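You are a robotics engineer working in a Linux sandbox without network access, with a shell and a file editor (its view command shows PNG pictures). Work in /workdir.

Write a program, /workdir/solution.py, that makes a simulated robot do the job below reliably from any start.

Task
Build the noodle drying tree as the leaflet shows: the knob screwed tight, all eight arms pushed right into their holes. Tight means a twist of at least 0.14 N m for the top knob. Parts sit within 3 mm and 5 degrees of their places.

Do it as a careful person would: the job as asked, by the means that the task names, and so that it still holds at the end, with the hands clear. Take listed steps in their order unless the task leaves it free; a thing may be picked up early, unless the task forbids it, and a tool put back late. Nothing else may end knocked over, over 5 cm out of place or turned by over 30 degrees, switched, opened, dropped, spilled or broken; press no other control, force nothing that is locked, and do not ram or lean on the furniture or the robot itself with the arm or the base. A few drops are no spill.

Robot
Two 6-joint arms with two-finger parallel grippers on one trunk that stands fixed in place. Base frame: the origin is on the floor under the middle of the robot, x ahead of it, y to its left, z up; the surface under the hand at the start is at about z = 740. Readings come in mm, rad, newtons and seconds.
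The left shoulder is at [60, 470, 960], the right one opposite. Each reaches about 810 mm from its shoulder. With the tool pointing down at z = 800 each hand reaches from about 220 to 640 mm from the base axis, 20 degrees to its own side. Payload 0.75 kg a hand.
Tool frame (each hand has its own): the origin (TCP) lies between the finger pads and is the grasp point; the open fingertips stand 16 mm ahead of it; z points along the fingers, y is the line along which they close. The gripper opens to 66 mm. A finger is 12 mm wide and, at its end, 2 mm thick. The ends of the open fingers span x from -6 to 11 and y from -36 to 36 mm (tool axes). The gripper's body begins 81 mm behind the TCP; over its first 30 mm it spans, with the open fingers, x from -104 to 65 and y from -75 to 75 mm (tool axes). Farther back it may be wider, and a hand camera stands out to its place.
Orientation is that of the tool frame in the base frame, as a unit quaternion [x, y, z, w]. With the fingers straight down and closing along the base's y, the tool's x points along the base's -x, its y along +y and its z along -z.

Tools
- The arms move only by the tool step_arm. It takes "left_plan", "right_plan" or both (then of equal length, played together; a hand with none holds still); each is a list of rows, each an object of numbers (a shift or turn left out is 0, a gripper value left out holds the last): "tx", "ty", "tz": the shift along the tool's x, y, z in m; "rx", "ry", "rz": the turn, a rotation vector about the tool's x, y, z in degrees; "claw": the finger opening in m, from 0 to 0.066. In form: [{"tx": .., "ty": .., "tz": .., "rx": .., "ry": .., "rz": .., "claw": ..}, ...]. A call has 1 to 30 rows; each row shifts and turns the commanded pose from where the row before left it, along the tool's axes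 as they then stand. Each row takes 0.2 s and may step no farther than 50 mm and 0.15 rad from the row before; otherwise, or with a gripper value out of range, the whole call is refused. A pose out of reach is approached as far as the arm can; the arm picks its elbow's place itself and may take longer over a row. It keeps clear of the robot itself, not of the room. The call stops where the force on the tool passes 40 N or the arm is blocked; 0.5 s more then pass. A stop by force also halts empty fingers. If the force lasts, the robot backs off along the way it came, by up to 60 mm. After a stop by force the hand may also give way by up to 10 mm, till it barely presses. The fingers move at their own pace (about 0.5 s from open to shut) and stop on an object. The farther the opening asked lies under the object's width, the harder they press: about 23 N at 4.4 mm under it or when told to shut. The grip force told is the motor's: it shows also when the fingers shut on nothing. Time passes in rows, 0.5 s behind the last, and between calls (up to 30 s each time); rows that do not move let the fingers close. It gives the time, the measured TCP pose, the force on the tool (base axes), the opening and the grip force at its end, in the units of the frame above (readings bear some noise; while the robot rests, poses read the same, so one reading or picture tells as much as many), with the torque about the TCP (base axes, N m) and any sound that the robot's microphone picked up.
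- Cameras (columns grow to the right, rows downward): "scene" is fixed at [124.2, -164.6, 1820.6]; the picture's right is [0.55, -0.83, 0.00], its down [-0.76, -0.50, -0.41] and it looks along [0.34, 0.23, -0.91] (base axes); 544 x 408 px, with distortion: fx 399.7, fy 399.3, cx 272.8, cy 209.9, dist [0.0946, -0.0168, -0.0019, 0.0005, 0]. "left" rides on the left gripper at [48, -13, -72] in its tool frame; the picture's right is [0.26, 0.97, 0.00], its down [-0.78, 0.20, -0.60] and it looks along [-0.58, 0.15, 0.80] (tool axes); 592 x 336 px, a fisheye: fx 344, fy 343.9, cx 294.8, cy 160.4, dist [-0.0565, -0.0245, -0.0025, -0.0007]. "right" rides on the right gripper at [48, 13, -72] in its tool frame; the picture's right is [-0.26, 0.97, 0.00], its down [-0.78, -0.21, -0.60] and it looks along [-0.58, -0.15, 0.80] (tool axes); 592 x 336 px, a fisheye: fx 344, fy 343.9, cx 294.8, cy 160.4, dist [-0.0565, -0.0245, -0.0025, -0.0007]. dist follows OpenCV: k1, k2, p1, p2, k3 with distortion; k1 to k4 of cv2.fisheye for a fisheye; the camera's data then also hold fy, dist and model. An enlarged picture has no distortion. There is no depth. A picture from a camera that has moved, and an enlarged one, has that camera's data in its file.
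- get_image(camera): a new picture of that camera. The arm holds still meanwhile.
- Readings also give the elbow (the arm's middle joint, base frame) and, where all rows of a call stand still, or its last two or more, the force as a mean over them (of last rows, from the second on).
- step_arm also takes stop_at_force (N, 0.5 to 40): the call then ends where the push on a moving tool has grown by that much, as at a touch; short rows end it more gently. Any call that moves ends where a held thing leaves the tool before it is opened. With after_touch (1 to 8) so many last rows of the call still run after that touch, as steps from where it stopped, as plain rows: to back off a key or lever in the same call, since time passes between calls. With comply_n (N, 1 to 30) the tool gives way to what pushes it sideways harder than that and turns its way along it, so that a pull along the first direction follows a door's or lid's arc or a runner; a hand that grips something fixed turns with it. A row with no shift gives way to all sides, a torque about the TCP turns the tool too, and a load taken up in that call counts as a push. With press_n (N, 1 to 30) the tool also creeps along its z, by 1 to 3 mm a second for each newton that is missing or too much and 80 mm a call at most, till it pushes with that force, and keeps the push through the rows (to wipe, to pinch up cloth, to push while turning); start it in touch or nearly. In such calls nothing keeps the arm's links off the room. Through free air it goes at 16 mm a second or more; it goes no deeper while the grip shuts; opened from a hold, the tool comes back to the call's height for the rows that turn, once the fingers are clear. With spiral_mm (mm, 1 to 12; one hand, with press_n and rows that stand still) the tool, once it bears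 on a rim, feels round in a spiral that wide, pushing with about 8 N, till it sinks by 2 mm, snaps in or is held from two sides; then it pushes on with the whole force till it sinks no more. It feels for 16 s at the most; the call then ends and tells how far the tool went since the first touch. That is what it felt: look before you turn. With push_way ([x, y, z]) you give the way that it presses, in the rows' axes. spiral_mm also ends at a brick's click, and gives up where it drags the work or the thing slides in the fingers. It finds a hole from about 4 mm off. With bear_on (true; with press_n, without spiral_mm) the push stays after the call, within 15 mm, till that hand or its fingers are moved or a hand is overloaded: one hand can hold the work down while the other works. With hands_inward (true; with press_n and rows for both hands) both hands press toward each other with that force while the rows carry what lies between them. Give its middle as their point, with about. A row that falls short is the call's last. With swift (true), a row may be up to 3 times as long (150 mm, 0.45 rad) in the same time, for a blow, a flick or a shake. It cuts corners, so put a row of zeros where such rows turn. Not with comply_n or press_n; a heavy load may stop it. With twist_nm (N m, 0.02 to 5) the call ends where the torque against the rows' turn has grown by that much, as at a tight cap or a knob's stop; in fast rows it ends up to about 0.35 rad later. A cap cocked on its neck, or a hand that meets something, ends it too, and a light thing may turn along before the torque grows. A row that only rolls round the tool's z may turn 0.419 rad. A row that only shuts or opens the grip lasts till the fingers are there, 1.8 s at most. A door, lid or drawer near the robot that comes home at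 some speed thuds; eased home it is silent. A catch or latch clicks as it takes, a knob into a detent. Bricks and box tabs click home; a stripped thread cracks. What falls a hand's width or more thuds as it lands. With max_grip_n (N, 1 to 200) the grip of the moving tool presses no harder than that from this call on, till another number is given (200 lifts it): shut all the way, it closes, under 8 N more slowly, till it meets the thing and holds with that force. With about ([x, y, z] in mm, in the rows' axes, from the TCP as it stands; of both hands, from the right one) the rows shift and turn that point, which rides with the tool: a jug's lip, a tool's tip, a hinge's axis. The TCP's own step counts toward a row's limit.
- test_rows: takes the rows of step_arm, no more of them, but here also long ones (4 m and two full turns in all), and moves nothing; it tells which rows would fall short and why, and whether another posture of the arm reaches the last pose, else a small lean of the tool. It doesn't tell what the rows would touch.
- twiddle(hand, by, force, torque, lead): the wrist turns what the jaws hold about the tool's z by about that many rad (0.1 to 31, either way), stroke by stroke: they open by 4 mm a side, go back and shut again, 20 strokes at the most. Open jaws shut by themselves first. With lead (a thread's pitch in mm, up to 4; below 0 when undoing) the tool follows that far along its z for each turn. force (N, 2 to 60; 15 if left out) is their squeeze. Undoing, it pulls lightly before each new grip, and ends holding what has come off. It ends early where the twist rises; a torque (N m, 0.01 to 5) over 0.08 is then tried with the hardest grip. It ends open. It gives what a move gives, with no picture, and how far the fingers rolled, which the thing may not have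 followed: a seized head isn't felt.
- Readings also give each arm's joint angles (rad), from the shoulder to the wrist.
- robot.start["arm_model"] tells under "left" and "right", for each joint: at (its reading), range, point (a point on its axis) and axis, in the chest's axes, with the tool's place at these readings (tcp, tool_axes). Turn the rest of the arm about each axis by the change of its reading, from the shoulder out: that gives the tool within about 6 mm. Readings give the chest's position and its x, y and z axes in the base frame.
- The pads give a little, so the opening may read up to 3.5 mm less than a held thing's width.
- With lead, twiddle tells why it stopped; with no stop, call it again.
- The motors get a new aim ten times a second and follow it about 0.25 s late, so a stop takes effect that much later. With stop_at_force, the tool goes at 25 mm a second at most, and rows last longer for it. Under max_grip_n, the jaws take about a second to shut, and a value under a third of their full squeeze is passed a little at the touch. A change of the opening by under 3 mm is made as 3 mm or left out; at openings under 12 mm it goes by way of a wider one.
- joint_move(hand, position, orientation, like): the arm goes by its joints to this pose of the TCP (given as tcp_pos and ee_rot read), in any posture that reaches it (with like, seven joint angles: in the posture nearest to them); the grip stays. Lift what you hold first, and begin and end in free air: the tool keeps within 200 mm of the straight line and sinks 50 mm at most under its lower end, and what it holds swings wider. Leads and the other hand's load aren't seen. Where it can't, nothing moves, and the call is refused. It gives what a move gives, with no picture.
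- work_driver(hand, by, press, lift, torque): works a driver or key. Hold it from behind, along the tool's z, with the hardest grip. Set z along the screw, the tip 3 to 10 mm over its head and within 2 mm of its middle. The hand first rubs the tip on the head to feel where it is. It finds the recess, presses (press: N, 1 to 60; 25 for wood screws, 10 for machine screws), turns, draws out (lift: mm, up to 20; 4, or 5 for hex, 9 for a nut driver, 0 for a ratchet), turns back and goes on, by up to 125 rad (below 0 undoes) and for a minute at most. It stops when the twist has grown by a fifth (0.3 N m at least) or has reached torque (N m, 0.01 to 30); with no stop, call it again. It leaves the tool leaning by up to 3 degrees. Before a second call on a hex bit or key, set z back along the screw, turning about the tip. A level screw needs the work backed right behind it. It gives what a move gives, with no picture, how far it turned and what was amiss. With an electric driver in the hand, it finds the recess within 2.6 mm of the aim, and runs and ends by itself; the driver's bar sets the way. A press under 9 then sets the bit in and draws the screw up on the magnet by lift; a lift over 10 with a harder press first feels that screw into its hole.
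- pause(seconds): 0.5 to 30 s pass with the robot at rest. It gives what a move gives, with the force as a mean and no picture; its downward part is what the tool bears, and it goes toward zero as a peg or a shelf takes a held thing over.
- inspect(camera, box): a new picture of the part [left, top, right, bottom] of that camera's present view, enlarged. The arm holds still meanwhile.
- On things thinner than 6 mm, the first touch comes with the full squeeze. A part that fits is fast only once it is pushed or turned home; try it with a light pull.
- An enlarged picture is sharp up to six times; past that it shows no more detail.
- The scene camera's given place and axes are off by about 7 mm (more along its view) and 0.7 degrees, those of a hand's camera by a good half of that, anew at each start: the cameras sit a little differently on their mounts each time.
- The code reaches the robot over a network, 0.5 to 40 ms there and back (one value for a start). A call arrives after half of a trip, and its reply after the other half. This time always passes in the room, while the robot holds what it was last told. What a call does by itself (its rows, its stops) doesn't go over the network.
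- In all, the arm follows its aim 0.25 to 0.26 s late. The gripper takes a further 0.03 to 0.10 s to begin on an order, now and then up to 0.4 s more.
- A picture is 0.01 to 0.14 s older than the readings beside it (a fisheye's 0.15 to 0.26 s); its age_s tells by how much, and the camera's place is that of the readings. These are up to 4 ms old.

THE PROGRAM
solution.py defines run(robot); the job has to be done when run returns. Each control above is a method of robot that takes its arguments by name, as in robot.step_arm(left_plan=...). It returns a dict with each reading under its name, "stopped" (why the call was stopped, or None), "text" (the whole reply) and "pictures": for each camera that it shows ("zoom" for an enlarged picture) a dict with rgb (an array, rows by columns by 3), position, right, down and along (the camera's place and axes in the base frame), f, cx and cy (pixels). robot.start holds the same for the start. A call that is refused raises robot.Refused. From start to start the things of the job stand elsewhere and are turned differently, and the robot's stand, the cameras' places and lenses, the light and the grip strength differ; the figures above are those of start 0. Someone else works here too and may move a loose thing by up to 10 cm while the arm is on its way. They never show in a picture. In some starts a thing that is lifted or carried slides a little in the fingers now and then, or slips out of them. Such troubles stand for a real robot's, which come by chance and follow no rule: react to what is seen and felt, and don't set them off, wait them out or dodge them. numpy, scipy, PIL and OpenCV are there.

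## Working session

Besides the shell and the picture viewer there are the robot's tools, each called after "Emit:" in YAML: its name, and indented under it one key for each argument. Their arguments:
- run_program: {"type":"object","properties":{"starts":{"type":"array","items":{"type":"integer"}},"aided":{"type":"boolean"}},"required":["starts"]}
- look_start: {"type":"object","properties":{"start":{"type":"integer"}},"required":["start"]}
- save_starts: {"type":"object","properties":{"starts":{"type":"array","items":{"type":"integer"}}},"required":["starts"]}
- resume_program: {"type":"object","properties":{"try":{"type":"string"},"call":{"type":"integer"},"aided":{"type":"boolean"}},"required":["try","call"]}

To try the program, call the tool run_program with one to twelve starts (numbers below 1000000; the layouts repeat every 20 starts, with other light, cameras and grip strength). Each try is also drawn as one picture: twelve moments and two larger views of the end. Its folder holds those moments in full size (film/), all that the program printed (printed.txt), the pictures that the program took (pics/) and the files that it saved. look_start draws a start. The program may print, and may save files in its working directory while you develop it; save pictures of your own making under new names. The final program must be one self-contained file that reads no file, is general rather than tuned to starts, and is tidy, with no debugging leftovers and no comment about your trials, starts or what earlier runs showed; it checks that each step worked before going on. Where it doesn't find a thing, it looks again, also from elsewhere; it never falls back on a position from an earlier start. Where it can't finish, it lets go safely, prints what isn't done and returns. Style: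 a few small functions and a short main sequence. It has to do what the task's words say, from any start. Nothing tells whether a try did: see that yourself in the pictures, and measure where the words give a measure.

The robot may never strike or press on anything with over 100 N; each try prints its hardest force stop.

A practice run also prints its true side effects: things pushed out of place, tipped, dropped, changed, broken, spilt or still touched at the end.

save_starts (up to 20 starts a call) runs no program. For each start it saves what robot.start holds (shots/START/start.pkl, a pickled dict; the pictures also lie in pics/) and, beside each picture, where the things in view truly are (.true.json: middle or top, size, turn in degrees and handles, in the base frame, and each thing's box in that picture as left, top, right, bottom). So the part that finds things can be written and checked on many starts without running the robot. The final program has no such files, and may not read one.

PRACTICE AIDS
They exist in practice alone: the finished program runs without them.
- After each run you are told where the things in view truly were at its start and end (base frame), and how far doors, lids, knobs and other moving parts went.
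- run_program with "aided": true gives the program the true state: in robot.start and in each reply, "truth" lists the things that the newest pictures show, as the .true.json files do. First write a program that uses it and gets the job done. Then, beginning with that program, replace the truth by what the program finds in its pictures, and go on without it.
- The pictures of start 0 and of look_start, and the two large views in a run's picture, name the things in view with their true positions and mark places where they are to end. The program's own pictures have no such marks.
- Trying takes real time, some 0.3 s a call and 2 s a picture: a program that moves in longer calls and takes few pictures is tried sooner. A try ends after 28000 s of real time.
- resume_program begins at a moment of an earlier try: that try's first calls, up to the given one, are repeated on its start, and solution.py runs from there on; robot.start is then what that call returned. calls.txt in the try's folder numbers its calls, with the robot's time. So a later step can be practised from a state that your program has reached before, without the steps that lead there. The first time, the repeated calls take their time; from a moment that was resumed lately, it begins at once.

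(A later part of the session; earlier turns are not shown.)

```bash
cd /workdir && cat src/70_build.py
```

```text
# ---------------------------------------------------------------- seating a part

# For each part of the stack: the heights on the post of its middle and of where it enters, and its pitch.
STACK = {'long sleeve': (-40.5, 98.5, 15), 'dark hub': (21.5, 98.5, 90), 'short sleeve': (53.5, 98.5, 15),
         'red hub': (85.5, 98.5, 90), 'washer': (103.0, 114.5, 15), 'knob': (121.5, 114.5, 15)}
STUD_TOP, HOLE_DEPTH, THREAD_PITCH, STROKE, TIGHT, KNOB_GRIP = 114.5, 18.0, 1.0, 2.6, 0.25, 8.0
# How far each part can shift and turn on what carries it, from the base outward.
PLAY = {'post': spread(0, [0, 0, 2]), 'long sleeve': spread([0.7, 0.7, 0], 0), 'dark hub': spread(0, [0, 0, 1]),
        'short sleeve': spread([0.7, 0.7, 0], 0), 'red hub': spread(0, [0, 0, 1]), 'washer': spread([0.3, 0.3, 0], 0),
        'knob': spread(0, 0)}
# How far out of its seat a part may measure; a dowel's rounded end makes it look longer.
SLACK = dict.fromkeys(KIT, 2.0) | {'dowel': 2.7}
# How a dowel droops in its hole, and how far a push may tip the post.
DROOP, MOST_TIP = 3 * DEG, 1.6 * DEG


def post_seat(shop):
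    return Seat('post', shop['base'], pose([0, 0, half_length('post') - 8]), 24, 32, 90)


def stack_seat(shop, kind):
    middle, entry, pitch = STACK[kind]
    foot = middle - half_length(kind)
    return Seat(kind, shop['post'], pose([0, 0, middle]), entry - foot, STUD_TOP + 6 - foot, pitch)


def dowel_seats(shop, hub):
    """A hub's four seats, the far ones first."""
    holes = [hole_pose(FIRST_HOLE[hub] + k * np.pi / 2) for k in range(4)]
    seats = [Seat('dowel', shop[hub], backed(hole, HOLE_DEPTH - half_length('dowel')), HOLE_DEPTH, HOLE_DEPTH + 18, 15) for hole in holes]
    return sorted(seats, key=lambda seat: -seat.T[0, 3])


def stand_upright(shop):
    """Take the post to be upright again. It is loose in the base, and tips under the lightest push."""
    post = shop['post']
    post.place = post_seat(shop).place @ pose(R=yawed(bearing(post.place[:3, 0])))


def tree_play(shop, sway, tilt):
    """The spreads of the base and of what it carries, with the post tipping by that many degrees."""
    riders = [thing for kind in PLAY for thing in shop.all(kind) if thing.rides_on(shop['base'])]
    return {shop['base']: sway} | {thing: PLAY[thing.kind] + spread(0, [tilt, tilt, 0]) * (thing.kind == 'post') for thing in riders}


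def measure(shop, views, part, play, sway, shaky=(), tilt=0.0):
    """Fit a part and the tree to the views. The spreads widen if nothing fits."""
    stood = {thing: thing.place for thing in shop.things}
    for scale in (1, 3):
        found = shop.refine(views, tree_play(shop, sway * scale, tilt * scale) | {part: play * scale}, shaky, 6 * scale)
        if found.pop(part) > SEEN and max(found.values()) > SEEN:
            return
        for thing, place in stood.items():
            thing.place = place
    raise Unseen(f'the {part.kind} or the tree is not seen where it should be')


def outlook(part, seat):
    """The point to watch while a part goes into its seat, and the points to have in view."""
    height = seat.entry + 10 if part.kind == 'dowel' else seat.height(part)
    end = seat.above(height - half_length(part.kind))[:3, 3]
    return end, np.vstack([around(end, 70 if part.kind == 'dowel' else 50), part.corners[norm(part.corners - end) < 160]])


def sight(shop, arm, part, seat):
    """Measure a held part against the tree, with the other hand's camera from two sides. Returns its last view."""
    observer, (end, points), views, level = shop.partner(arm), outlook(part, seat), [], part.kind == 'dowel'
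    arm.relax()
    for azimuth, dip, distance in ((-25, 15, 240), (25, 55, 240)) if level else ((45, 20, 200), (-25, 20, 200)):
        shop.watch(observer, [end], azimuth, dip, distance, [part, *shop.all('post'), shop['base']], views)
        views.append(shop.look(observer, points))
    play = spread(3, {'knob': 0, 'post': [3, 3, 0.6]}.get(part.kind, 3))
    measure(shop, views + [shop.look(arm)], part, play, spread([3, 3, 2], [0, 0, 1]), views, 0.5 * level)
    return views[-1]


def wiggle(arm, part, seat, height):
    """Push on toward that height in small circles, twisting to and fro."""
    circles = [pose(yawed(a) @ [1.5, 0, 0], yawed(2.5 * DEG * np.sin(a / 2))) for a in range(13)] + [np.eye(4)]
    path = [arm.solve(seat.above(height) @ circle @ inv(part.place), arm.q) for circle in circles]
    arm.follow([q for q in path if q is not None])


def enter(arm, part, seat):
    """Start a held part into its seat. The knob catches on the stud by a light push."""
    if part.entered and seat.height(part) < seat.entry + 1:
        return
    seat.close_in(part, seat.hover, 2)
    arm.glide(seat.tool(part, seat.entry + 6), 3, learn=0.6)
    seat.close_in(part, seat.entry + 3.5, 8)
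    seat.close_in(part, seat.entry - 3.5, 1)
    if part.kind not in ('knob', 'dowel'):
        arm.glide(seat.tool(part, seat.entry - 9), 1.5)
        if seat.height(part) > seat.entry - 5:
            wiggle(arm, part, seat, seat.entry - 10)
            if seat.height(part) > seat.entry - 5:
                back_out(arm, part, seat)
    part.entered = True


def back_out(arm, part, seat):
    arm.glide(seat.tool(part, seat.hover + 4), 4)
    part.entered = False
    raise Trouble(f'the {part.kind} did not go in')


def height_seen(shop, dowel, seat, view):
    """A held dowel's height over its seat, by another look from where the view was taken."""
    again = shop.look(view.arm, view.points)
    again.T = view.T @ inv(view.told) @ again.told
    found = shop.refine([again], tree_play(shop, spread([0.7, 0.7, 0], 0), 2) | {dowel: spread(0.5, 1)}, reach=10)
    if max(found[thing] for thing in (seat.anchor, shop['red hub'], shop['knob'])) < SEEN:
        stand_upright(shop)
        raise Trouble('the top of the tree is not seen where it should be')
    return seat.height(dowel)


def pressing_pose(shop, arm, dowel, shifts):
    """The easiest free pose for shut fingertips on the knob, while the other hand makes these shifts, and a posture over it."""
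    room, options = Room(shop, arm), []
    for shift in shifts:
        room.make_way(shift)
    for lean, aside in itertools.product(range(25, 76, 10), range(-90, 91, 15)):
        T = pose(-2 * dowel.axis) @ on_knob(shop, arm, lean, aside)
        high = arm.solve(lifted(T, 25))
        if high is not None and arm.straight(high, lifted(T, -30), 14):
            options.append((strain(high) + abs(lean - 35) / 60 + abs(aside) / 90, T, high))
    for _, T, high in sorted(options, key=lambda option: option[0]):
        if room.clearance(high, 0) > 8 and room.clearance(arm.solve(lifted(T, 6), high), 0) > 2 and room.route(high, 0, 12):
            return T, high
    raise Trouble(f'the {arm.side} hand cannot reach the knob')


@contextmanager
def steadying(shop, arm, dowel, shifts):
    """Keep a finger pressed on the knob, and give its hand's view of the tree.

    The post and the red hub are loose: left free, they rock the arms out of their holes.
    """
    T, high = pressing_pose(shop, arm, dowel, shifts)
    arm.set_gap(0)
    shop.travel(arm, high)
    try:
        arm.settle(lifted(T, 20), 2)
        arm.glide(lifted(T, 6), 3)
        arm.settle(lifted(T, 2), 2)
        arm.play([{}] * 8, press_n=5, push_way=(-arm.T[2, :3]).tolist(), bear_on=True)
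        view = shop.look(arm)
        found = shop.refine([view], {shop[kind]: spread(0, 0) for kind in ('base', *STACK)}, [view])
        if abs(gap_to(T, arm.T)[2]) > 6 or max(found.values()) < SEEN:
            raise Trouble('the finger does not rest on the knob')
        yield view
    finally:
        arm.swing(arm.q)
        arm.glide(lifted(arm.T, 25), 3)


def push_in(shop, arm, dowel, seat, view):
    """Push a held dowel till it stops at the bottom of its hole, following the hole as the post tips. Returns the height left."""
    goal = height = height_seen(shop, dowel, seat, view)
    for _ in range(8):
        at_bottom = height < 1 and (height > goal + 1.5 or goal < -3)
        if at_bottom or norm(shop['post'].axis[:2]) > MOST_TIP:
            break
        goal = max(height - (7 if height < seat.entry - 3 else 3.5), min(height, 0) - 2.5)
        arm.glide(seat.tool(dowel, goal), 1.5)
        height = height_seen(shop, dowel, seat, view)
    stand_upright(shop)
    return height


def arms_in(shop, hub):
    return sum(dowel.carrier is shop[hub] for dowel in shop.all('dowel'))


def turn_to_stop(arm, dowel):
    """Turn a hub by one of its arms against the corners of the post. Evenly laden, it would rattle in between."""
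    arm.glide(pose(5 * np.cross(UP, dowel.axis)) @ arm.T, 1.5)
    dowel.carrier.T = slid(dowel.carrier.T, [0, 0, 2 * DEG])


def insert(shop, arm, dowel, seat, view):
    """Put a held dowel in its hole, ease the post back and let go."""
    for _ in range(3):
        enter(arm, dowel, seat)
        height = push_in(shop, arm, dowel, seat, view)
        if height < 3:
            break
        arm.glide(seat.tool(dowel, height + 5), 1.5)
    else:
        back_out(arm, dowel, seat)
    if seat.height(dowel) < height - 2.5:
        arm.glide(seat.tool(dowel, height - 1), 1.5)
    dowel.ride_on(seat.anchor)
    dowel.T = seat.above(0)
    if seat.anchor.kind == 'red hub' and arms_in(shop, 'red hub') == 4:
        turn_to_stop(arm, dowel)
    let_go(arm, dowel)


def push_home(shop, dowel, seat):
    """Take a dowel that stands out of its hole, and push it in."""
    arm, grip, opening = choose_hand(shop, dowel, ways_to_go_on(shop, dowel, seat))
    dowel.ride_on(shop['base'])
    view = come_up(shop, arm, dowel, grip, opening)
    if shop.refine([view], {shop['base']: spread([3, 3, 2], 0), dowel: spread(0.5, 1)}, reach=8)[dowel] < SEEN:
        raise Trouble('the dowel is no longer where it was')
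    with steadying(shop, shop.partner(arm), dowel, [run_up(dowel) * arm.T[:3, 2], -(seat.height(dowel) + 4) * dowel.axis]) as view:
        close_on(arm, dowel, grip)
        seat.take_spin_of(dowel)
        insert(shop, arm, dowel, seat, view)


def lower(arm, part, seat):
    for height in [*np.arange(seat.height(part) - 30, 8, -30), -2.5]:
        arm.glide(seat.tool(part, height), 5)


def regrip(shop, arm, knob):
    """Roll back with open fingers and take the knob again where it is seen: the post is loose, and leans."""
    knob.ride_on(None)
    arm.set_gap(WIDTHS['knob'] + 16)
    arm.roll(STROKE)
    if not confirm(shop, [shop.look(arm)], knob, reach=8):
        let_go(arm, knob)
        raise Trouble('the knob is not seen between the fingers')
    arm.settle(pose(knob.at + KNOB_GRIP * UP, arm.T[:3, :3]))
    arm.relax()
    arm.set_gap(0)
    knob.ride_on(arm)
    if not holds(arm, knob):
        raise Trouble('the knob is no longer between the fingers')


def tighten(arm, knob):
    """Turn on in small steps. Returns whether the twist got high enough."""
    for _ in range(12):
        if arm.roll(arm.command[5] - 0.04) or not holds(arm, knob):
            break
        if abs(arm.call('pause', seconds=0.5)[f'{arm.side}_moment'][2]) > TIGHT:
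            return True
    return False


def screw_down(shop, arm, knob):
    """Turn the knob stroke by stroke till it resists, then tighten it."""
    for _ in range(14):
        arm.relax()
        start = arm.q[5]
        resists = arm.roll(-STROKE, 0.25, twist_nm=0.08)
        knob.T = lifted(knob.T, -THREAD_PITCH * (start - arm.q[5]) / (2 * np.pi))
        if resists and holds(arm, knob) and tighten(arm, knob):
            return
        regrip(shop, arm, knob)
    knob.entered = False
    raise Trouble('the knob does not get tight')


def seat_part(shop, arm, part, seat):
    """Put a held part in its seat and let go, or else pass it on. A knob held aslant is only started on the stud."""
    if not seat.engages(part) and not carry(shop, arm, part, seat):
        return hand_over(shop, arm, part, seat) if part.kind == 'dowel' else put_down(shop, arm, part, stopovers(shop, arm, seat))
    seat.take_spin_of(part)
    view = sight(shop, arm, part, seat)
    if part.kind == 'dowel':
        if arms_in(shop, 'red hub') < 2:
            return insert(shop, arm, part, seat, view)
        with steadying(shop, view.arm, part, [-(seat.height(part) + 4) * part.axis, retreat(arm, part)]) as view:
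            return insert(shop, arm, part, seat, view)
    enter(arm, part, seat)
    shop.park(view.arm)
    if part.kind == 'knob' and part.axis @ arm.T[:3, 2] < -0.95:
        screw_down(shop, arm, part)
        seat.fastened = True
    elif part.kind != 'knob':
        lower(arm, part, seat)
    part.ride_on(seat.anchor)
    let_go(arm, part)


def see_on_post(shop, arm, part, seat):
    """Measure a part of the stack. It may have stayed where the hand left it, or slid on."""
    poses = [seat.above(height) for height in np.arange(0, max(seat.height(part), 0) + 5, 5)]
    points = np.vstack([apply(T, part.shape.corners) for T in poses])
    shop.watch(arm, [points.mean(0)], 0, 20, 200 + 0.6 * np.ptp(points[:, 2]), [part, seat.anchor, *shop.all('post')])
    view = shop.look(arm, np.vstack([points, around(apply(poses[0], -half_length(part.kind) * UP), 60)]))
    likeliest(shop, [view], part, poses, spread(2, [0.5, 0.5, 2]))
    part.T = min(poses, key=lambda T: norm(T[:3, 3] - part.at))
    measure(shop, [view], part, spread([0.4, 0.4, 3], [0, 0, 2]), spread([2, 2, 0], [0, 0, 1]), [view])
    part.T = seat.above(seat.height(part) * (seat.height(part) > SLACK[part.kind]))


def see_in_hub(shop, arm, dowel, seat):
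    """Measure a dowel in its hole, where it droops: first its line, then where on that line it ends."""
    stand_upright(shop)
    foot, views = seat.above(0) @ dowel.pivot, []
    dowel.T = nudged(foot, np.r_[0, 0, 0, DROOP * np.cross(UP, foot[:3, 2])]) @ inv(dowel.pivot)
    ends = apply(dowel.T, [[0, 0, -40], [0, 0, 75]])
    for azimuth, dip in (0, 70), (20, 30):
        shop.watch(arm, ends, azimuth, dip, 290, [dowel], views)
        views.append(shop.look(arm, np.vstack([around(ends[1], 25), around(seat.anchor.at, 45)])))
    measure(shop, views, dowel, spread(0.2, [0.5, 0.5, 2]), spread([2, 2, 1.5], [0, 0, 1]), views, 0.2)
    dowel.shape = DOWEL_END
    likeliest(shop, views, dowel, [backed(dowel.T, -height) for height in range(-2, 13, 2)], spread(1, 0), 3)
    dowel.shape = SHAPES['dowel']


def is_seated(shop, part, seat):
    """Look at a part that has been let go in its seat."""
    arm, base = shop.nearest_first(part.at)[0], shop['base']
    part.ride_on(seat.anchor)
    base.T = lifted(base.T, TABLE + half_length('base') - base.at[2])
    shop.park(shop.partner(arm))
    try:
        (see_in_hub if part.kind == 'dowel' else see_on_post)(shop, arm, part, seat)
    except Unseen:
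        shop.lose(part)
        raise
    seated = seat.fastened and seat.height(part) < SLACK[part.kind]
    part.ride_on(seat.anchor if seated else None)
    return seated


def give_up_grip(shop, part, seat):
    """Leave a held part in its seat if it has gone in some way, else on the table."""
    arm = part.carrier
    if not part.entered or part.kind == 'dowel' and seat.height(part) > 8:
        if part.entered:
            arm.glide(seat.tool(part, seat.hover), 4)
        return set_aside(shop, part)
    part.ride_on(seat.anchor)
    let_go(arm, part)


def mount(shop, seat):
    """Take the next step toward having a part in the seat. Returns whether it is there."""
    part = next((t for t in shop.all(seat.kind) if isinstance(t.carrier, Arm) or seat.engages(t)), None)
    if part is None:
        fetch(shop, find(shop, seat.kind), seat)
    elif isinstance(part.carrier, Arm):
        part.attempts += 1
        if part.attempts > 3:
            give_up_grip(shop, part, seat)
        else:
            seat_part(shop, part.carrier, part, seat)
    elif is_seated(shop, part, seat):
        return True
    else:
        (push_home if part.kind == 'dowel' else fetch)(shop, part, seat)
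    return False


# ---------------------------------------------------------------- the job

def work_spot(shop):
    """Where the base should stand for a hand to reach down on the knob, and the parts that are in its way there."""
    base, boards = shop['base'], [thing for thing in shop.things if 'board' in thing.kind]
    parts = [thing for thing in shop.things if thing.kind in STACK]
    shifts = np.array([(0, 0, 0)] + [(x, y, 0) for x in range(-280, 100, 10) for y in range(-280, 281, 10)])
    rim = apply(base.T, frame(150, 150, 0).outline(UP, 15)[0])
    left, right = (level_span(base.at + shifts, arm.shoulder) for arm in (shop.left, shop.right))
    reach, near = np.minimum(left, right + 10), base.at[0] + shifts[:, 0]
    overhang = (shop.table_edge + 8 - rim[:, 0].min() - shifts[:, 0]).clip(0)
    cost = reach.clip(490) + 3 * (reach - 525).clip(0) + 0.3 * np.maximum(left, right) + 2 * (left - 630).clip(0) + 1.5 * overhang
    cost += 3 * (max(335, shop.table_edge + 75) - near).clip(0) + 30 - shop.room_at(rim + shifts[:, None], parts, 99).min(1).clip(0, 30)
    free, best = shop.room_at(rim + shifts[:, None], boards, 45).min(1), (cost[0] - 20, shifts[0], [])
    for k in np.argsort(cost):
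        way = rim + np.linspace(0, shifts[k], 15)[:, None]
        if cost[k] < best[0] and free[k] > 8 and shop.room_at(way, boards, 45).min() > min(free[0] - 1, 8):
            blocking = [part for part in parts if part.shape.distance(apply(inv(part.T), way[1:].reshape(-1, 3) * [1, 1, 0] + part.at * UP)) < 6]
            best = min(best, (cost[k] + 50 * len(blocking), shifts[k], blocking), key=lambda option: option[0])
    return best[1:]


def move_tree(shop):
    """Take the next step toward having the base at the work spot. Returns whether it stands there."""
    locate_base(shop)
    shift, blocking = work_spot(shop)
    if part := shop.load(shop.left) or shop.load(shop.right) or (blocking and locate(shop, blocking[0])):
        set_aside(shop, part, [Thing('base', pose(share * shift) @ shop['base'].T) for share in (0.5, 1)])
    elif shift.any() and not blocking:
        drag(shop, shift)
    return not shift.any()


def drag(shop, shift):
    """Drag the base by the post. The arm gives under the load, so a second pull makes up for what is missing."""
    base, post, level = shop['base'], shop['post'], np.array([1, 1, 0, 0, 0, 0])
    place, seat = post.place, Seat('post', None, pose(shift) @ post.T, 0, 0, 360)
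    try:
        arm = pick(shop, post, ((arm, seat, DRAGGING_GRIPS) for arm in shop.nearest_first(seat.T[:3, 3])), lift=0)
    finally:
        post.carrier, post.place = base, place
    start, goal = arm.T, pose(shift) @ arm.T
    try:
        arm.glide(goal, 6)
        arm.glide(nudged(goal, gap_to(arm.T, goal) * level), 3)
    finally:
        base.T = nudged(base.T, gap_to(start, arm.T) * level)
        let_go(arm, post)


def recover(shop, seat=None):
    """After trouble: note what has left a hand, and see whether the base has moved."""
    for arm in shop.left, shop.right:
        part = shop.load(arm)
        if part and not holds(arm, part):
            if seat and seat.engages(part) and seat.height(part) < seat.entry:
                part.ride_on(seat.anchor)
                part.T = part.T if part.kind in ('knob', 'dowel') else seat.above(0)
            else:
                shop.lose(part)
            let_go(arm, part)
    if shop.all('base') and not any(part.entered for part in shop.things if isinstance(part.carrier, Arm)):
        locate_base(shop)


def persist(shop, step, *seat, tries=16):
    """Repeat a step till it reports that it is done. Returns whether it did so at once."""
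    for k in range(tries):
        try:
            if step(shop, *seat):
                return k == 0
        except Trouble as trouble:
            print(f'Trying again: {trouble}.')
            with suppress(Trouble):
                recover(shop, *seat)
    raise Hopeless('it did not work out in many tries')


def build(shop):
    """Build the tree in the leaflet's order, naming each step as it is done."""
    persist(shop, survey, tries=3)
    persist(shop, mount, post_seat(shop))
    yield 'post'
    persist(shop, move_tree)
    for kind in STACK:
        persist(shop, mount, stack_seat(shop, kind))
        yield kind
    seats = [seat for hub in FIRST_HOLE for seat in dowel_seats(shop, hub)]
    for seat in seats:
        persist(shop, mount, seat)
        yield 'arm'
    for _ in range(4):
        if all([persist(shop, mount, seat) for seat in reversed(seats)]):
            yield 'last check of the arms'
            return
    raise Hopeless('the arms keep creeping out of their holes')


def clear_hands(shop):
    for arm in shop.left, shop.right:
        with suppress(Trouble):
            if part := shop.load(arm):
                set_aside(shop, part)
        with suppress(Trouble):
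            shop.park(arm)


def run(robot):
    shop, to_do = Workshop(robot), ['post', *STACK, *['arm'] * 8, 'last check of the arms']
    try:
        for step in build(shop):
            to_do.remove(step)
    except Hopeless as reason:
        print(f'Stopped: {reason}. Not done: {", ".join(to_do)}.')
    clear_hands(shop)
```

```bash
cd /workdir && cat src/55_search.py src/57_survey.py
```

```text
# ---------------------------------------------------------------- looking for things

FLIP = pose(R=turn([np.pi, 0, 0]))
LYING = turn([0, np.pi / 2, 0])
KIT = {'post': 1, 'red hub': 1, 'dark hub': 1, 'long sleeve': 1, 'washer': 1, 'short sleeve': 1, 'knob': 1, 'dowel': 8}
SLABS = 'parts board', 'dowel board', 'base'
REDNESS = {'red hub': (0.55, 2), 'dark hub': (0.1, 0.55), 'knob': (0.15, 0.6), 'washer': (-0.1, 0.5)}


def spot_slab(views, kind, low, high, yaws):
    """The pose of a board or the base, found by its being bluer or redder than the table on all four sides."""
    width, depth, height = np.ptp(SHAPES[kind].solids[0].corners, axis=0)
    plan = Plan(views, low, high, TABLE + height, 6)
    tint = plan.tint(RED, GREEN) if kind == 'base' else plan.tint(BLUE, RED)
    edges, options = plan.rises(tint.clip(np.median(tint[plan.cover > 0.05]))), []
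    sides = [Shape([line]).outline(UP, 6) for line in frame(width, depth, 0).lines]
    for R in map(yawed, yaws):
        scores = np.prod([plan.scores(edges, points @ R.T, ways @ R.T).clip(0) + 0.05 for points, ways in sides], 0)
        options.append((scores.max(), R, plan.points.reshape(-1, 3)[scores.argmax()]))
    _, R, (x, y, _) = max(options, key=lambda option: option[0])
    return pose([x, y, TABLE + half_length(kind)], R)


def ways_to_rest(kind):
    """A part's axes at rest, the height of what it rests on, and the yaws in degrees that differ from above."""
    if kind in ('post', 'dowel'):
        return [(LYING, height, range(0, 180, 3)) for height in (4, 18)]
    return [(np.eye(3), 4, range(0, 90, 15) if 'hub' in kind else [0])] + [(LYING, 4, range(0, 180, 12))] * (kind != 'washer')


def from_above(shape, R):
    eye = 400 * R[2]
    points, ways = shape.outline(eye, 3)
    seen = ~np.any([solid.hides(eye, points) for solid in shape.solids], 0)
    return points[seen] @ R.T, ways[seen] @ R.T


def guesses(shop, views, kind, centre, radius):
    """Poses at which a part's outline shows all round from above, and its colour too."""
    known = [(t.shape, t.T) for t in shop.things if 'board' not in t.kind]
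    for R, height, yaws in ways_to_rest(kind):
        points, ways = from_above(SHAPES[kind], R)
        z, rim = TABLE + height - (SHAPES[kind].corners @ R[2]).min(), radius + norm(points).max()
        plan = Plan(views, centre - rim, centre + rim, z + np.median(points[:, 2]), 2.5, known)
        (least, most), redness = REDNESS.get(kind, (0.0, 0.6)), cv2.blur(plan.tint(RED, GREEN), (5, 5))
        possible = (redness > least) & (redness < most) & (shop.room_at(plan.points, []) > 0)
        for point in shop.ruled_out.get(kind, []):
            possible &= level_span(plan.points, point) > 15
        sides = [np.cos(bearing((points / np.ptp(points, axis=0).clip(1)).T) - k * np.pi / 2) > 0.7 for k in range(4)]
        scores = possible * np.array([np.prod([plan.scores(plan.edges, points[s] @ Y.T, ways[s] @ Y.T) for s in sides], 0)
                                      for Y in map(yawed, np.radians(yaws))])
        for _ in range(3):
            k, row, column = np.unravel_index(scores.argmax(), scores.shape)
            if scores.max() > 0.1 ** 4:
                yield pose([*plan.points[row, column, :2], z], yawed(yaws[k] * DEG) @ R)
            scores[:, norm(plan.points - plan.points[row, column]) < 25] = 0


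def best_views(views, point):
    def merit(view):
        pixel = view.pixels_of(point)
        return (view.shows(pixel, 20) and view.clear[int(pixel[1]), int(pixel[0])]) / norm(point - view.T[:3, 3])
    return [view for view in sorted(views, key=merit, reverse=True)[:6] if merit(view)]


def agreement(shop, views, thing, play, reach=6.0):
    """Fit one thing to the views. Enlarged ones show more than their cameras' places are known to, so these may sway."""
    views = [copy(view) for view in views]
    return shop.refine(views, {thing: play}, [view for view in views if view.model is None and len(views) > 1], reach)[thing]


def likeliest(shop, views, part, poses, play, reach=6.0):
    """Fit a part from the one of these poses that the views bear out best. Returns how well they do."""
    options = []
    for part.T in poses:
        options.append((shop.refine(views, {part: play}, reach=reach)[part], part.T))
    share, part.T = max(options, key=lambda option: option[0])
    return share


def best_fit(shop, views, kind, poses, least):
    """A part at the one of these poses that the views bear out best, or None."""
    options = [(least, None)]
    for T in poses:
        part, near = Thing(kind, T, sure=False), best_views(views, T[:3, 3])
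        if len(near) > 1:
            options.append((agreement(shop, near, part, spread(4, [6, 6, 15])), part))
    return max(options, key=lambda option: option[0])[1]


def spot(shop, views, kind, poses, least):
    """Add the part that is at one of these poses, if any is. The knob's and the post's ends take a second look."""
    part = best_fit(shop, views, kind, poses, least)
    if part and kind == 'knob':
        axes = [np.eye(3), FLIP[:3, :3]] + [yawed(k * np.pi / 5) @ LYING for k in range(10)]
        part = best_fit(shop, views, kind, [pose(part.at, R) for R in axes], 0)
    if part and kind == 'post':
        part = best_fit(shop, views, kind, [backed(part.T, s) @ end for s in range(-48, 49, 8) for end in (np.eye(4), FLIP)], 0)
    if part:
        part.level_out(np.pi if kind == 'knob' else 4 * DEG)
        shop.things.append(part)
    return part


def confirm(shop, views, thing, least=0.33, reach=6.0):
    """Refine the pose of a thing that lies still, if the views show it there."""
    T = thing.T
    if agreement(shop, views, thing, spread([4, 4, 3 if thing.entered else 0.8], [0.7, 0.7, 5]), reach) < least:
        thing.T = T
        return False
    thing.level_out(np.pi if thing.kind == 'knob' else 4 * DEG)
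    return True


def sweep(shop, centre):
    """Views of the table all round a point."""
    arm, views = shop.nearest_first(centre)[0], []
    shop.park(shop.partner(arm))
    for shift in (-130, -130), (100, -130), (200, 0), (100, 130), (-130, 130), (-50, 0):
        with suppress(Trouble):
            shop.watch(arm, [np.r_[centre[:2] + shift, TABLE]], 0, 65, 380, shop.things)
            views.append(shop.look(arm))
    return views


def follow_up(shop, views, slab):
    """Find a board or the base again after it has been moved. Returns whether the views show it."""
    T = slab.T
    slab.T = spot_slab(views, slab.kind, slab.at - 260, slab.at + 260, bearing(T[:3, 0]) + np.arange(-44, 45, 2) * DEG)
    found = confirm(shop, views, slab)
    slab.T = slab.T if found else T
    return found


def take_stock(shop, views, centre):
    """Check the loose things that the views show, then look in them for the parts that are missing.

    A part that shows neither at its old place nor elsewhere is left to a closer look.
    """
    doubted = []
    for thing in shop.loose():
        near = best_views(views, thing.at)
        if len(near) < 2 or confirm(shop, near, thing):
            continue
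        if thing.kind in SLABS:
            follow_up(shop, views, thing)
        else:
            shop.things.remove(thing)
            doubted.append(thing)
    for kind, count in KIT.items():
        for _ in range(count - len(shop.all(kind))):
            spot(shop, views, kind, guesses(shop, views, kind, centre, 270), 0.35)
    for part in doubted:
        if len(shop.all(part.kind)) < KIT[part.kind] and all(norm(part.at - other.at) > 15 for other in shop.things):
            shop.things.append(part)


def locate_base(shop):
    """Look at the base, and search for it if it is not there."""
    base = shop['base']
    arm = min(shop.nearest_first(base.at), key=lambda arm: shop.load(arm) is not None)
    shop.park(shop.partner(arm))
    shop.watch(arm, [base.at], 0, 55, 330, shop.things)
    if not confirm(shop, [shop.look(arm, base.corners)], base, 0.5, 10) and not follow_up(shop, sweep(shop, base.at), base):
        raise Trouble('the base is not seen')


def locate(shop, part):
    """Look closely at a loose part, from three sides if need be. Returns the part as it lies there, or None."""
    arm, views = shop.nearest_first(part.at)[0], []
    shop.park(shop.partner(arm))
    for azimuth, dip in (0, 60), (45, 45), (-45, 45):
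        with suppress(Trouble):
            shop.watch(arm, [part.at], azimuth, dip, 190 + part.shape.solids[0].radius, [part], views)
            views.append(shop.look(arm, np.vstack([part.corners, around(part.at, 55)])))
            if part.sure and confirm(shop, views, part, 0.4):
                return part
    if len(views) < 2 and part.sure:
        raise Trouble(f'no good look at the {part.kind}')
    shop.things.remove(part)
    seen = spot(shop, views, part.kind, [part.T, *guesses(shop, views, part.kind, part.at, 30)], 0.3)
    if seen:
        seen.sure = True
    elif part.sure:
        shop.last_seen = [part.at]
    else:
        shop.ruled_out.setdefault(part.kind, []).append(part.at)
    return seen


def find(shop, kind):
    """A loose part of that kind: one that is known, else one near the last place, else one anywhere on the table."""
    def known():
        parts = sorted((part for part in shop.loose() if part.kind == kind), key=lambda part: (part.attempts // 2, not part.sure, -part.at[1]))
        return locate(shop, parts[0]) if parts else None

    if part := known():
        return part
    near = shop.table_edge + 150
    for centre in shop.last_seen + [(near, 0), (near, 320), (near, -320), (near + 220, 320), (near + 180, 0)]:
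        centre = np.r_[centre[:2], TABLE]
        views = sweep(shop, centre)
        for _ in range(2):
            take_stock(shop, views, centre)
            if part := known():
                return part
    raise Hopeless(f'found no {kind} on the table')


# ---------------------------------------------------------------- the survey

# The left arm's views for the calibration; the right arm's are their mirror images. Per view: the point
# looked at, the azimuth from the shoulder's bearing, the dip, the distance and the roll (mm and degrees).
SCAN = ((450, 150, 40, 70, 450, 0), (450, 300, 20, 80, 350, 0), (600, 300, 20, 60, 400, 0), (450, 300, -20, 40, 450, -90),
        (500, 0, 0, 40, 450, -90), (500, 0, 40, 40, 450, -90), (450, 150, 40, 40, 400, 45), (450, 150, -40, 105, 300, 90))
# Rounds of the calibration, from coarse to fine: how far the pictures are shrunk, and the reaches in pixels.
ROUNDS = [[(12, (6, 5, 4, 3)), (8, (5, 4, 3))], [(8, (6, 4, 3)), (5, (5, 4))], [(3, (6, 4, 3)), (2, (4, 3)), (1, (4, 3, 2))]]
ROBOT_PLATE = box((-200, 205), (-650, 650), (740, 835))
LEAFLET = Shape(solids=[Solid([(x, y, z) for x, z in ((0, 740), (155, 1010), (400, 740), (400, 1010)) for y in (-620, 0)])])


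def scan(shop, arm):
    shop.park(shop.partner(arm))
    for x, y, aside, dip, distance, roll in SCAN:
        point = np.array([x, arm.sign * y, TABLE])
        heading = bearing(point - arm.shoulder) + arm.sign * aside * DEG
        shop.travel(arm, arm.viewing(point, heading, dip * DEG, distance, arm.sign * roll * DEG))
        yield shop.look(arm)


def calibrate(shop, views, things, stages):
    """Fit the joints' offsets, the mounts of shoulders and cameras, and the things' places to the views.

    Returns the share of the outlines that found an edge.
    """
    arms, stood = (shop.left, shop.right), [thing.T for thing in things]
    spreads = np.r_[np.tile(np.r_[np.full(6, 2 * DEG), spread(4, 0.3), spread(1.5, 0.25)], 2), np.tile([50, 50, 0.3], len(things))]
    x = np.zeros(len(spreads))
    x[:36] = np.ravel([np.r_[a.offset, gap_to(a.told_camera, a.camera), gap_to(pose(a.shoulder), a.mount)] for a in arms])

    def model(x):
        for arm, (offset, camera, mount) in zip(arms, x[:36].reshape(2, 3, 6)):
            arm.offset, arm.camera, arm.mount = offset, nudged(arm.told_camera, camera), nudged(pose(arm.shoulder), mount)
        poses, seen = [slid(T, dx) for T, dx in zip(stood, x[36:].reshape(-1, 3))], []
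        for view in views:
            tool = inv(view.arm.camera)
            room = tool @ inv(view.arm.forward(view.angles + view.arm.offset))
            seen += [room @ T for T in poses] + [tool @ pose([0, side * view.gap / 2, 0]) for side in FINGER_EDGES]
        return seen

    shapes = [thing.shape for thing in things] + list(FINGER_EDGES.values())
    for factor, reaches in stages:
        coarse = [view.shrunk(factor) for view in views]
        x, found, count = fit([(view, shape) for view in coarse for shape in shapes], model, spreads, reaches, x)
        model(x)
        views = [placed(view) for view in views]
    for thing, T, dx in zip(things, stood, x[36:].reshape(-1, 3)):
        thing.T = slid(T, dx)
    return np.average(found, weights=count + 1e-6)


def table_edge(views, base):
    plan = Plan(views, (130, -400), (base.at[0] - 110, 400), TABLE, 4)
    return plan.points[0, np.argmax(plan.edges[0].mean(0) * plan.rises(plan.tint(RED, GREEN))[0].mean(0)), 0]


def survey(shop):
    """Calibrate the arms on the boards and the base, then find the parts."""
    shop.things = []
    shop.keep_out = [(box((150, 1100), (-600, 750), (740, 870)) + box((600, 1100), (-600, 750), (870, 1020)), np.eye(4))]
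    left, right = list(scan(shop, shop.left)), list(scan(shop, shop.right))
    slant, square = np.arange(-30, 31, 3) * DEG, np.arange(0, 90, 3) * DEG
    for stages in ROUNDS:
        shop.things = [Thing(kind, spot_slab(views, kind, (200, y0), (800, y1), yaws)) for kind, views, y0, y1, yaws in (
            ('parts board', left, -50, 650, slant), ('dowel board', right, -600, 100, slant), ('base', left + right, -300, 300, square))]
        found = calibrate(shop, left + right, shop.things, stages)
    if found < 0.5:
        raise Trouble('the calibration does not fit the pictures')
    shop.table_edge, rack = table_edge(left + right, shop['base']), shop['dowel board'].T
    shop.keep_out = [(ROBOT_PLATE, np.eye(4)), (LEAFLET, pose([rack[0, 3] + 120, 0, 0]))]
    shop.things += [Thing('dowel', rack @ pose([0, y, 18.5], LYING)) for y in np.arange(-122.5, 123, 35)]
    shop.things += [Thing('post', shop['parts board'].T @ pose([3, 115, 21], LYING))]
    centre = shop['parts board'].at + [45, 0, 0]
    take_stock(shop, left + right + sweep(shop, centre), centre)
    return True
```

```bash
cd /workdir && cat src/10_geometry.py src/20_parts.py; cat dev/res.sh dev/build.sh dev/lg.sh; ls dev
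```

```text
"""Builds the noodle drying tree with two arms.

The parts are found by fitting their outlines to the edges in the pictures. The arms
are calibrated on the same outlines. One hand then places each part while the other
hand's camera watches. Units: mm, rad and N, unless a name says degrees.
"""
import heapq
import itertools
from contextlib import contextmanager, suppress
from copy import copy
from functools import cache, cached_property

import cv2
import numpy as np
from scipy.spatial import ConvexHull
from scipy.spatial.transform import Rotation

TABLE = 740.0
UP = np.array([0.0, 0.0, 1.0])
DEG = np.pi / 180


class Trouble(Exception):
    """A step did not work out."""


class Unseen(Trouble):
    """The pictures do not show a thing where it should be."""


class Hopeless(Exception):
    """Something cannot be done, however often it is tried."""


# ---------------------------------------------------------------- poses

def turn(v):
    return cv2.Rodrigues(np.asarray(v, float))[0]


def turn_of(R):
    return Rotation.from_matrix(R).as_rotvec()


def yawed(angle):
    return turn([0, 0, angle])


def pose(p=(0, 0, 0), R=None):
    T = np.eye(4)
    T[:3, 3] = p
    if R is not None:
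        T[:3, :3] = R
    return T


def twist(x):
    return pose(x[:3], turn(x[3:6]))


def nudged(T, x):
    """T shifted by x[:3] and turned about its origin by x[3:], in base axes."""
    return pose(T[:3, 3] + x[:3], turn(x[3:6]) @ T[:3, :3])


def slid(T, x):
    """T shifted by x[:2] in the level and turned about the vertical by x[2]."""
    return nudged(T, [x[0], x[1], 0, 0, 0, x[2]])


def lifted(T, height):
    return pose(height * UP) @ T


def gap_to(A, B):
    return np.r_[B[:3, 3] - A[:3, 3], turn_of(B[:3, :3] @ A[:3, :3].T)]


def inv(T):
    return pose(-T[:3, :3].T @ T[:3, 3], T[:3, :3].T)


def apply(T, points):
    return np.asarray(points, float) @ T[:3, :3].T + T[:3, 3]


def norm(v):
    return np.linalg.norm(v, axis=-1)


def unit(v):
    return v / np.linalg.norm(v, axis=-1, keepdims=True)


def bearing(v):
    return np.arctan2(v[1], v[0])


def wrap(angle, period=2 * np.pi):
    return (angle + period / 2) % period - period / 2


def pointing(azimuth, lean):
    """Tool axes with level jaws: fingers down, then raised by lean toward azimuth."""
    return yawed(azimuth) @ turn([0, np.pi - lean, 0])


def around(point, radius):
    return point + radius * np.r_[np.eye(3), -np.eye(3)]


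def backed(T, distance):
    return T @ pose([0, 0, -distance])


def level_span(a, b):
    return norm((a - b)[..., :2])


def aligning(a, b):
    """The least turn that takes direction a to direction b."""
    axis = np.cross(a, b)
    return turn(axis / (norm(axis) + 1e-12) * np.arctan2(norm(axis), a @ b))


# ---------------------------------------------------------------- shapes

class Solid:
    """A convex body, as bounding planes and as points on its surface."""

    def __init__(self, corners):
        self.corners = np.array(corners, float)
        self.hull = ConvexHull(self.corners)
        self.planes = np.unique(self.hull.equations.round(4), axis=0)
        self.middle = self.corners.mean(0)
        self.radius = norm(self.corners - self.middle).max()

    @cached_property
    def skin(self):
        points, step = [], max(5.0, self.radius / 12)
        for a, b, c in self.corners[self.hull.simplices]:
            n = int(max(norm(a - b), norm(b - c), norm(c - a)) / step) + 1
            points += [a + (b - a) * i / n + (c - a) * j / n for i in range(n + 1) for j in range(n + 1 - i)]
        points = np.vstack([self.corners, points])
        return points[np.unique(np.round(points / step), axis=0, return_index=True)[1]]

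    def heights(self, points):
        return points @ self.planes[:, :3].T + self.planes[:, 3]

    def hides(self, eye, points):
        ways, middle = unit(points - eye), self.middle - eye
        if not len(points) or middle @ middle - np.max(ways @ middle, initial=0) ** 2 > self.radius ** 2:
            return np.zeros(len(points), bool)
        a, b = self.heights(points) + 0.1, self.heights(eye) + 0.1
        cut = a / (a - b + 1e-12)
        enters = np.where(a > 0, np.where(b > 0, 2, cut), 0).max(1)
        return enters < np.where((a <= 0) & (b > 0), cut, 1).min(1)


class Shape:
    """Straight edges, rings and round walls that show in pictures, and solids that hide them."""

    def __init__(self, lines=(), rings=(), walls=(), solids=()):
        self.lines, self.rings, self.walls, self.solids = list(lines), list(rings), list(walls), list(solids)

    def __add__(self, other):
        return Shape(self.lines + other.lines, self.rings + other.rings,
                     self.walls + other.walls, self.solids + other.solids)

    def bulk(self):
        return Shape(solids=self.solids)

    @cached_property
    def corners(self):
        return np.vstack([solid.corners for solid in self.solids])

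    @cached_property
    def skin(self):
        return np.vstack([solid.skin for solid in self.solids])

    def outline(self, eye, step):
        """Points on the edges as seen from eye, and the edges' directions there."""
        lines, limbs = list(self.lines), []
        for z0, r0, z1, r1 in self.walls:
            cosine = (r0 - (r0 - r1) / (z1 - z0) * (eye[2] - z0)) / (norm(eye[:2]) + 1e-9)
            limb = np.arccos(np.clip(cosine, -1, 1))
            if limbs and limbs[-1][0] == (z0, r0) and abs(limb - limbs[-1][1]) > 0.01:
                arc = np.linspace(limbs[-1][1], limb, int(abs(limb - limbs[-1][1]) * 8) + 2)
                spans = [[(a, z0, r0), (b, z0, r0)] for a, b in zip(arc, arc[1:])]
            else:
                spans = []
            spans += [[(limb, z0, r0), (limb, z1, r1)]] * int(abs(cosine) < 1)
            lines += [[yawed(bearing(eye) + side * a) @ [r, 0, z] for a, z, r in span] for span in spans for side in (1, -1)]
            limbs.append(((z1, r1), limb))
        points, ways = [np.zeros((0, 3))], [np.zeros((0, 3))]
        for a, b in np.reshape(np.array(lines, float), (-1, 2, 3)):
            n = int(np.clip(norm(b - a) / step, 1, 250))
            points.append(a + (b - a) * (np.arange(n)[:, None] + 0.5) / n)
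            ways.append(np.tile(unit(b - a), (n, 1)))
        for T, r in self.rings:
            a = np.linspace(0, 2 * np.pi, int(np.clip(2 * np.pi * r / step, 10, 250)), endpoint=False)
            points.append(apply(T, np.c_[r * np.cos(a), r * np.sin(a), 0 * a]))
            ways.append(np.c_[-np.sin(a), np.cos(a), 0 * a] @ T[:3, :3].T)
        return np.vstack(points), np.vstack(ways)

    def distance(self, points):
        """How near the points come to the solids; below zero inside, never overrated."""
        least = 40.0
        for solid in self.solids:
            away = points - solid.middle
            near = points[np.einsum('ij,ij->i', away, away) < (solid.radius + max(least, 0)) ** 2]
            if len(near):
                least = min(least, solid.heights(near).max(1).min())
        return least


def box(xs, ys, zs):
    return Shape(solids=[Solid(list(itertools.product(xs, ys, zs)))])


def frame(width, depth, z):
    corners = np.array([[1, 1, 1], [-1, 1, 1], [-1, -1, 1], [1, -1, 1]]) * [width / 2, depth / 2, z]
    return Shape([(corners[i - 1], corners[i]) for i in range(4)])


def block(width, depth, z0, z1):
    low, high = frame(width, depth, z0), frame(width, depth, z1)
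    uprights = Shape([(a[0], b[0]) for a, b in zip(low.lines, high.lines)])
    return low + high + uprights + box((-width / 2, width / 2), (-depth / 2, depth / 2), (z0, z1))


def rings(*levels):
    return Shape(rings=[(pose([0, 0, z]), r) for z, r in levels])


def turned(*profile):
    """A round body from its (z, radius) profile, without rims."""
    a = np.linspace(0, 2 * np.pi, 32, endpoint=False)
    corners = np.vstack([np.c_[r * np.cos(a), r * np.sin(a), z + 0 * a] for z, r in profile])
    return Shape(walls=[p + q for p, q in zip(profile, profile[1:])], solids=[Solid(corners)])


def drum(height, radius):
    profile = (-height / 2, radius), (height / 2, radius)
    return turned(*profile) + rings(*profile)


# ---------------------------------------------------------------- the parts and the hand

def hole_pose(angle):
    """A side hole's mouth in its hub's frame, z pointing out."""
    return pose(R=yawed(angle)) @ pose([30, 0, 0], turn([0, np.pi / 2, 0]))


def hub(first_hole):
    holes = [(backed(hole_pose(first_hole + k * np.pi / 2), 0.05), 5.7) for k in range(4)]
    return drum(24, 30) + frame(14.4, 14.4, 12) + frame(14.4, 14.4, -12) + Shape(rings=holes)


def sleeve(height):
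    return drum(height, 16) + rings((height / 2, 11), (-height / 2, 11))


FIRST_HOLE = {'dark hub': 0.0, 'red hub': np.pi / 4}
KNOB_PROFILE = (-14.5, 9.8), (-3.5, 15.0), (7.5, 15.0), (14.5, 9.0)
SHAPES = {
    'parts board': block(260, 290, -4, 4),
    'dowel board': block(200, 290, -4, 4),
    'base': block(150, 150, -8, 16) + block(146, 146, -16, -8).bulk() + frame(15.8, 15.8, 16),
    'post': block(13.75, 13.75, -114.5, 98.5) + turned((98.5, 2.8), (114, 2.8)),
    'long sleeve': sleeve(100),
    'dark hub': hub(FIRST_HOLE['dark hub']),
    'short sleeve': sleeve(40),
    'red hub': hub(FIRST_HOLE['red hub']),
    'washer': drum(9, 20) + rings((4.5, 3.3), (-4.5, 3.3)),
    'knob': turned(*KNOB_PROFILE) + rings(*KNOB_PROFILE, (-14.5, 3.3)),
    'dowel': turned((-70, 3.2), (-67.7, 4.5), (67.7, 4.5), (70, 3.2)) + rings((-70, 3.2), (70, 3.2)),
}
DOWEL_END = turned((60, 4.5), (67.7, 4.5), (70, 3.2)) + rings((70, 3.2))
# The post's two cradles and the dowels' two rails stand on their boards.
SHAPES['parts board'] += box((-70, -60), (103, 127), (4, 18)) + box((60, 70), (103, 127), (4, 18))
SHAPES['dowel board'] += box((-49, -41), (-133, 133), (4, 19)) + box((41, 49), (-133, 133), (4, 19))


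def half_length(kind):
    return -SHAPES[kind].corners[:, 2].min()


def finger(side):
    """One finger, y counted from its pad."""
    levels = (16, -1, 10, 2), (-36, -24, 29, 22), (-50, -32, 33, 25), (-58, -28, 28, 25), (-75, -23, 23, 25)
    return Shape(solids=[Solid([(x, side * y, z) for z, x0, x1, thick in levels for x in (x0, x1) for y in (0, thick)])])


def finger_edges(side):
    edges = [(-1.5, 0, 14.8), (-20.5, 5.3, -39.2)], [(-1.5, 0, 14.8), (9.5, 0, 14.8)], [(9.5, 2, 14.8), (15.6, 15.9, -16.9)]
    return Shape([np.array(edge) * [1, side, 1] for edge in edges])


FINGERTIP = np.array([10.5, 0, 15.5])
FINGERS = {side: finger(side) for side in (1, -1)}
FINGER_EDGES = {side: finger_edges(side) for side in (1, -1)}
PALM = {side: box((-27, 27), (-76, 76), (-106, -73)) + box((-38, 30), (-32, 32), (-230, -100))
        + box((-104, -42), (-24, 24), (-135, -86)) + box((42, 66), lens_housing, (-88, -66))
        for side, lens_housing in (('left', (-27, -3)), ('right', (3, 27)))}
FOREARM_SHAPE = box((-320, 25), (-35, 35), (-30, 30))


class Thing:
    """A part or board. T is its pose in the base frame, z along its axis; it rides on its carrier.

    One that is not sure has been seen from afar only; one that has entered is started in its seat.
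    """

    def __init__(self, kind, T, sure=True):
        self.kind, self.shape, self.carrier, self.place = kind, SHAPES[kind], None, T
        self.sure, self.entered, self.attempts, self.taken_from = sure, False, 0, None

    @property
    def corners(self):
        return apply(self.T, self.shape.corners)

    @property
    def T(self):
        return self.carrier.T @ self.place if self.carrier else self.place

    @T.setter
    def T(self, T):
        place = inv(self.carrier.T) @ T if self.carrier else T
        self.place = pose(place[:3, 3], turn(turn_of(place[:3, :3])))

    @property
    def at(self):
        return self.T[:3, 3]

    @property
    def axis(self):
        return self.T[:3, 2]

    @property
    def pivot(self):
        """The point in its own frame that it tips about: a seated part's foot, else the middle."""
        return pose([0, 0, -half_length(self.kind) * isinstance(self.carrier, Thing)])

    def ride_on(self, carrier):
        T = self.T
        self.carrier = carrier
        self.T = T

    def level_out(self, within=np.pi):
        """Take the axis to be upright or level, if it is that nearly so."""
        exact = unit(self.axis * (UP if abs(self.axis[2]) > 0.7 else 1 - UP))
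        if exact @ self.axis > np.cos(within):
            self.T = pose(self.at, aligning(self.axis, exact) @ self.T[:3, :3])

    def rides_on(self, carrier):
        return self.carrier is carrier or (isinstance(self.carrier, Thing) and self.carrier.rides_on(carrier))
#!/bin/bash
# dev/res.sh RUN CHECKPOINT [STOP_AFTER]: builds the dev program resuming there and prints the call number
cd /workdir
if [ -z "$1" ]; then echo "" > /tmp/res.py; else
case $2 in c*) C="'$2'";; *) C=$2;; esac
printf "\nRESUME = ('$1', $C)\nSTOP_AFTER = ${3:-99}\n" > /tmp/res.py
grep -h "CHECKPOINT $2 " runs/$1/log.txt; fi
dev/build.sh dev/z1.py /tmp/res.py
#!/bin/bash
# no argument: the final program; else with hooks and an experiment file
cd /workdir
if [ -z "$1" ]; then cat src/*.py > solution.py; else cat src/*.py dev/hooks.py "$@" dev/guard.py > solution.py; fi
python3 -m py_compile solution.py && rm -rf __pycache__ && wc -l solution.py
#!/bin/bash
# dev/lg.sh RUN [FROM_CHECKPOINT]: the log without the routine lines
cd /workdir
if [ -z "$2" ]; then cat runs/$1/log.txt; else sed -n "/CHECKPOINT $2 /,\$p" runs/$1/log.txt; fi | grep -v "fit locate\|locate dowel \[\|^     gap\|fit take\|\] base \[\|fit height\|fit regrip\|fit see_\|fit is_seated" | cut -c1-${W:-200}
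a0.py
build.sh
cal1.py
cal2.py
creep.py
d1.py
design.py
dry.py
e1.py
e2.py
e3.py
e4.py
guard.py
hooks.py
lg.sh
lib.py
lib0.py
mem.sh
mont.py
r1.py
res.sh
sea.py
sub.py
t1.py
t2.py
t3.py
t4.py
t5.py
t6.py
t7.py
t8.py
v0.py
variant.py
variants.py
x1.py
x10.py
x11.py
x12.py
x13.py
x14.py
x2.py
x20.py
x21.py
x22.py
x3.py
x4.py
x5.py
x6.py
x7.py
x7lib.py
x8.py
x9.py
xlib.py
y1.py
z1.py
z2.py
```

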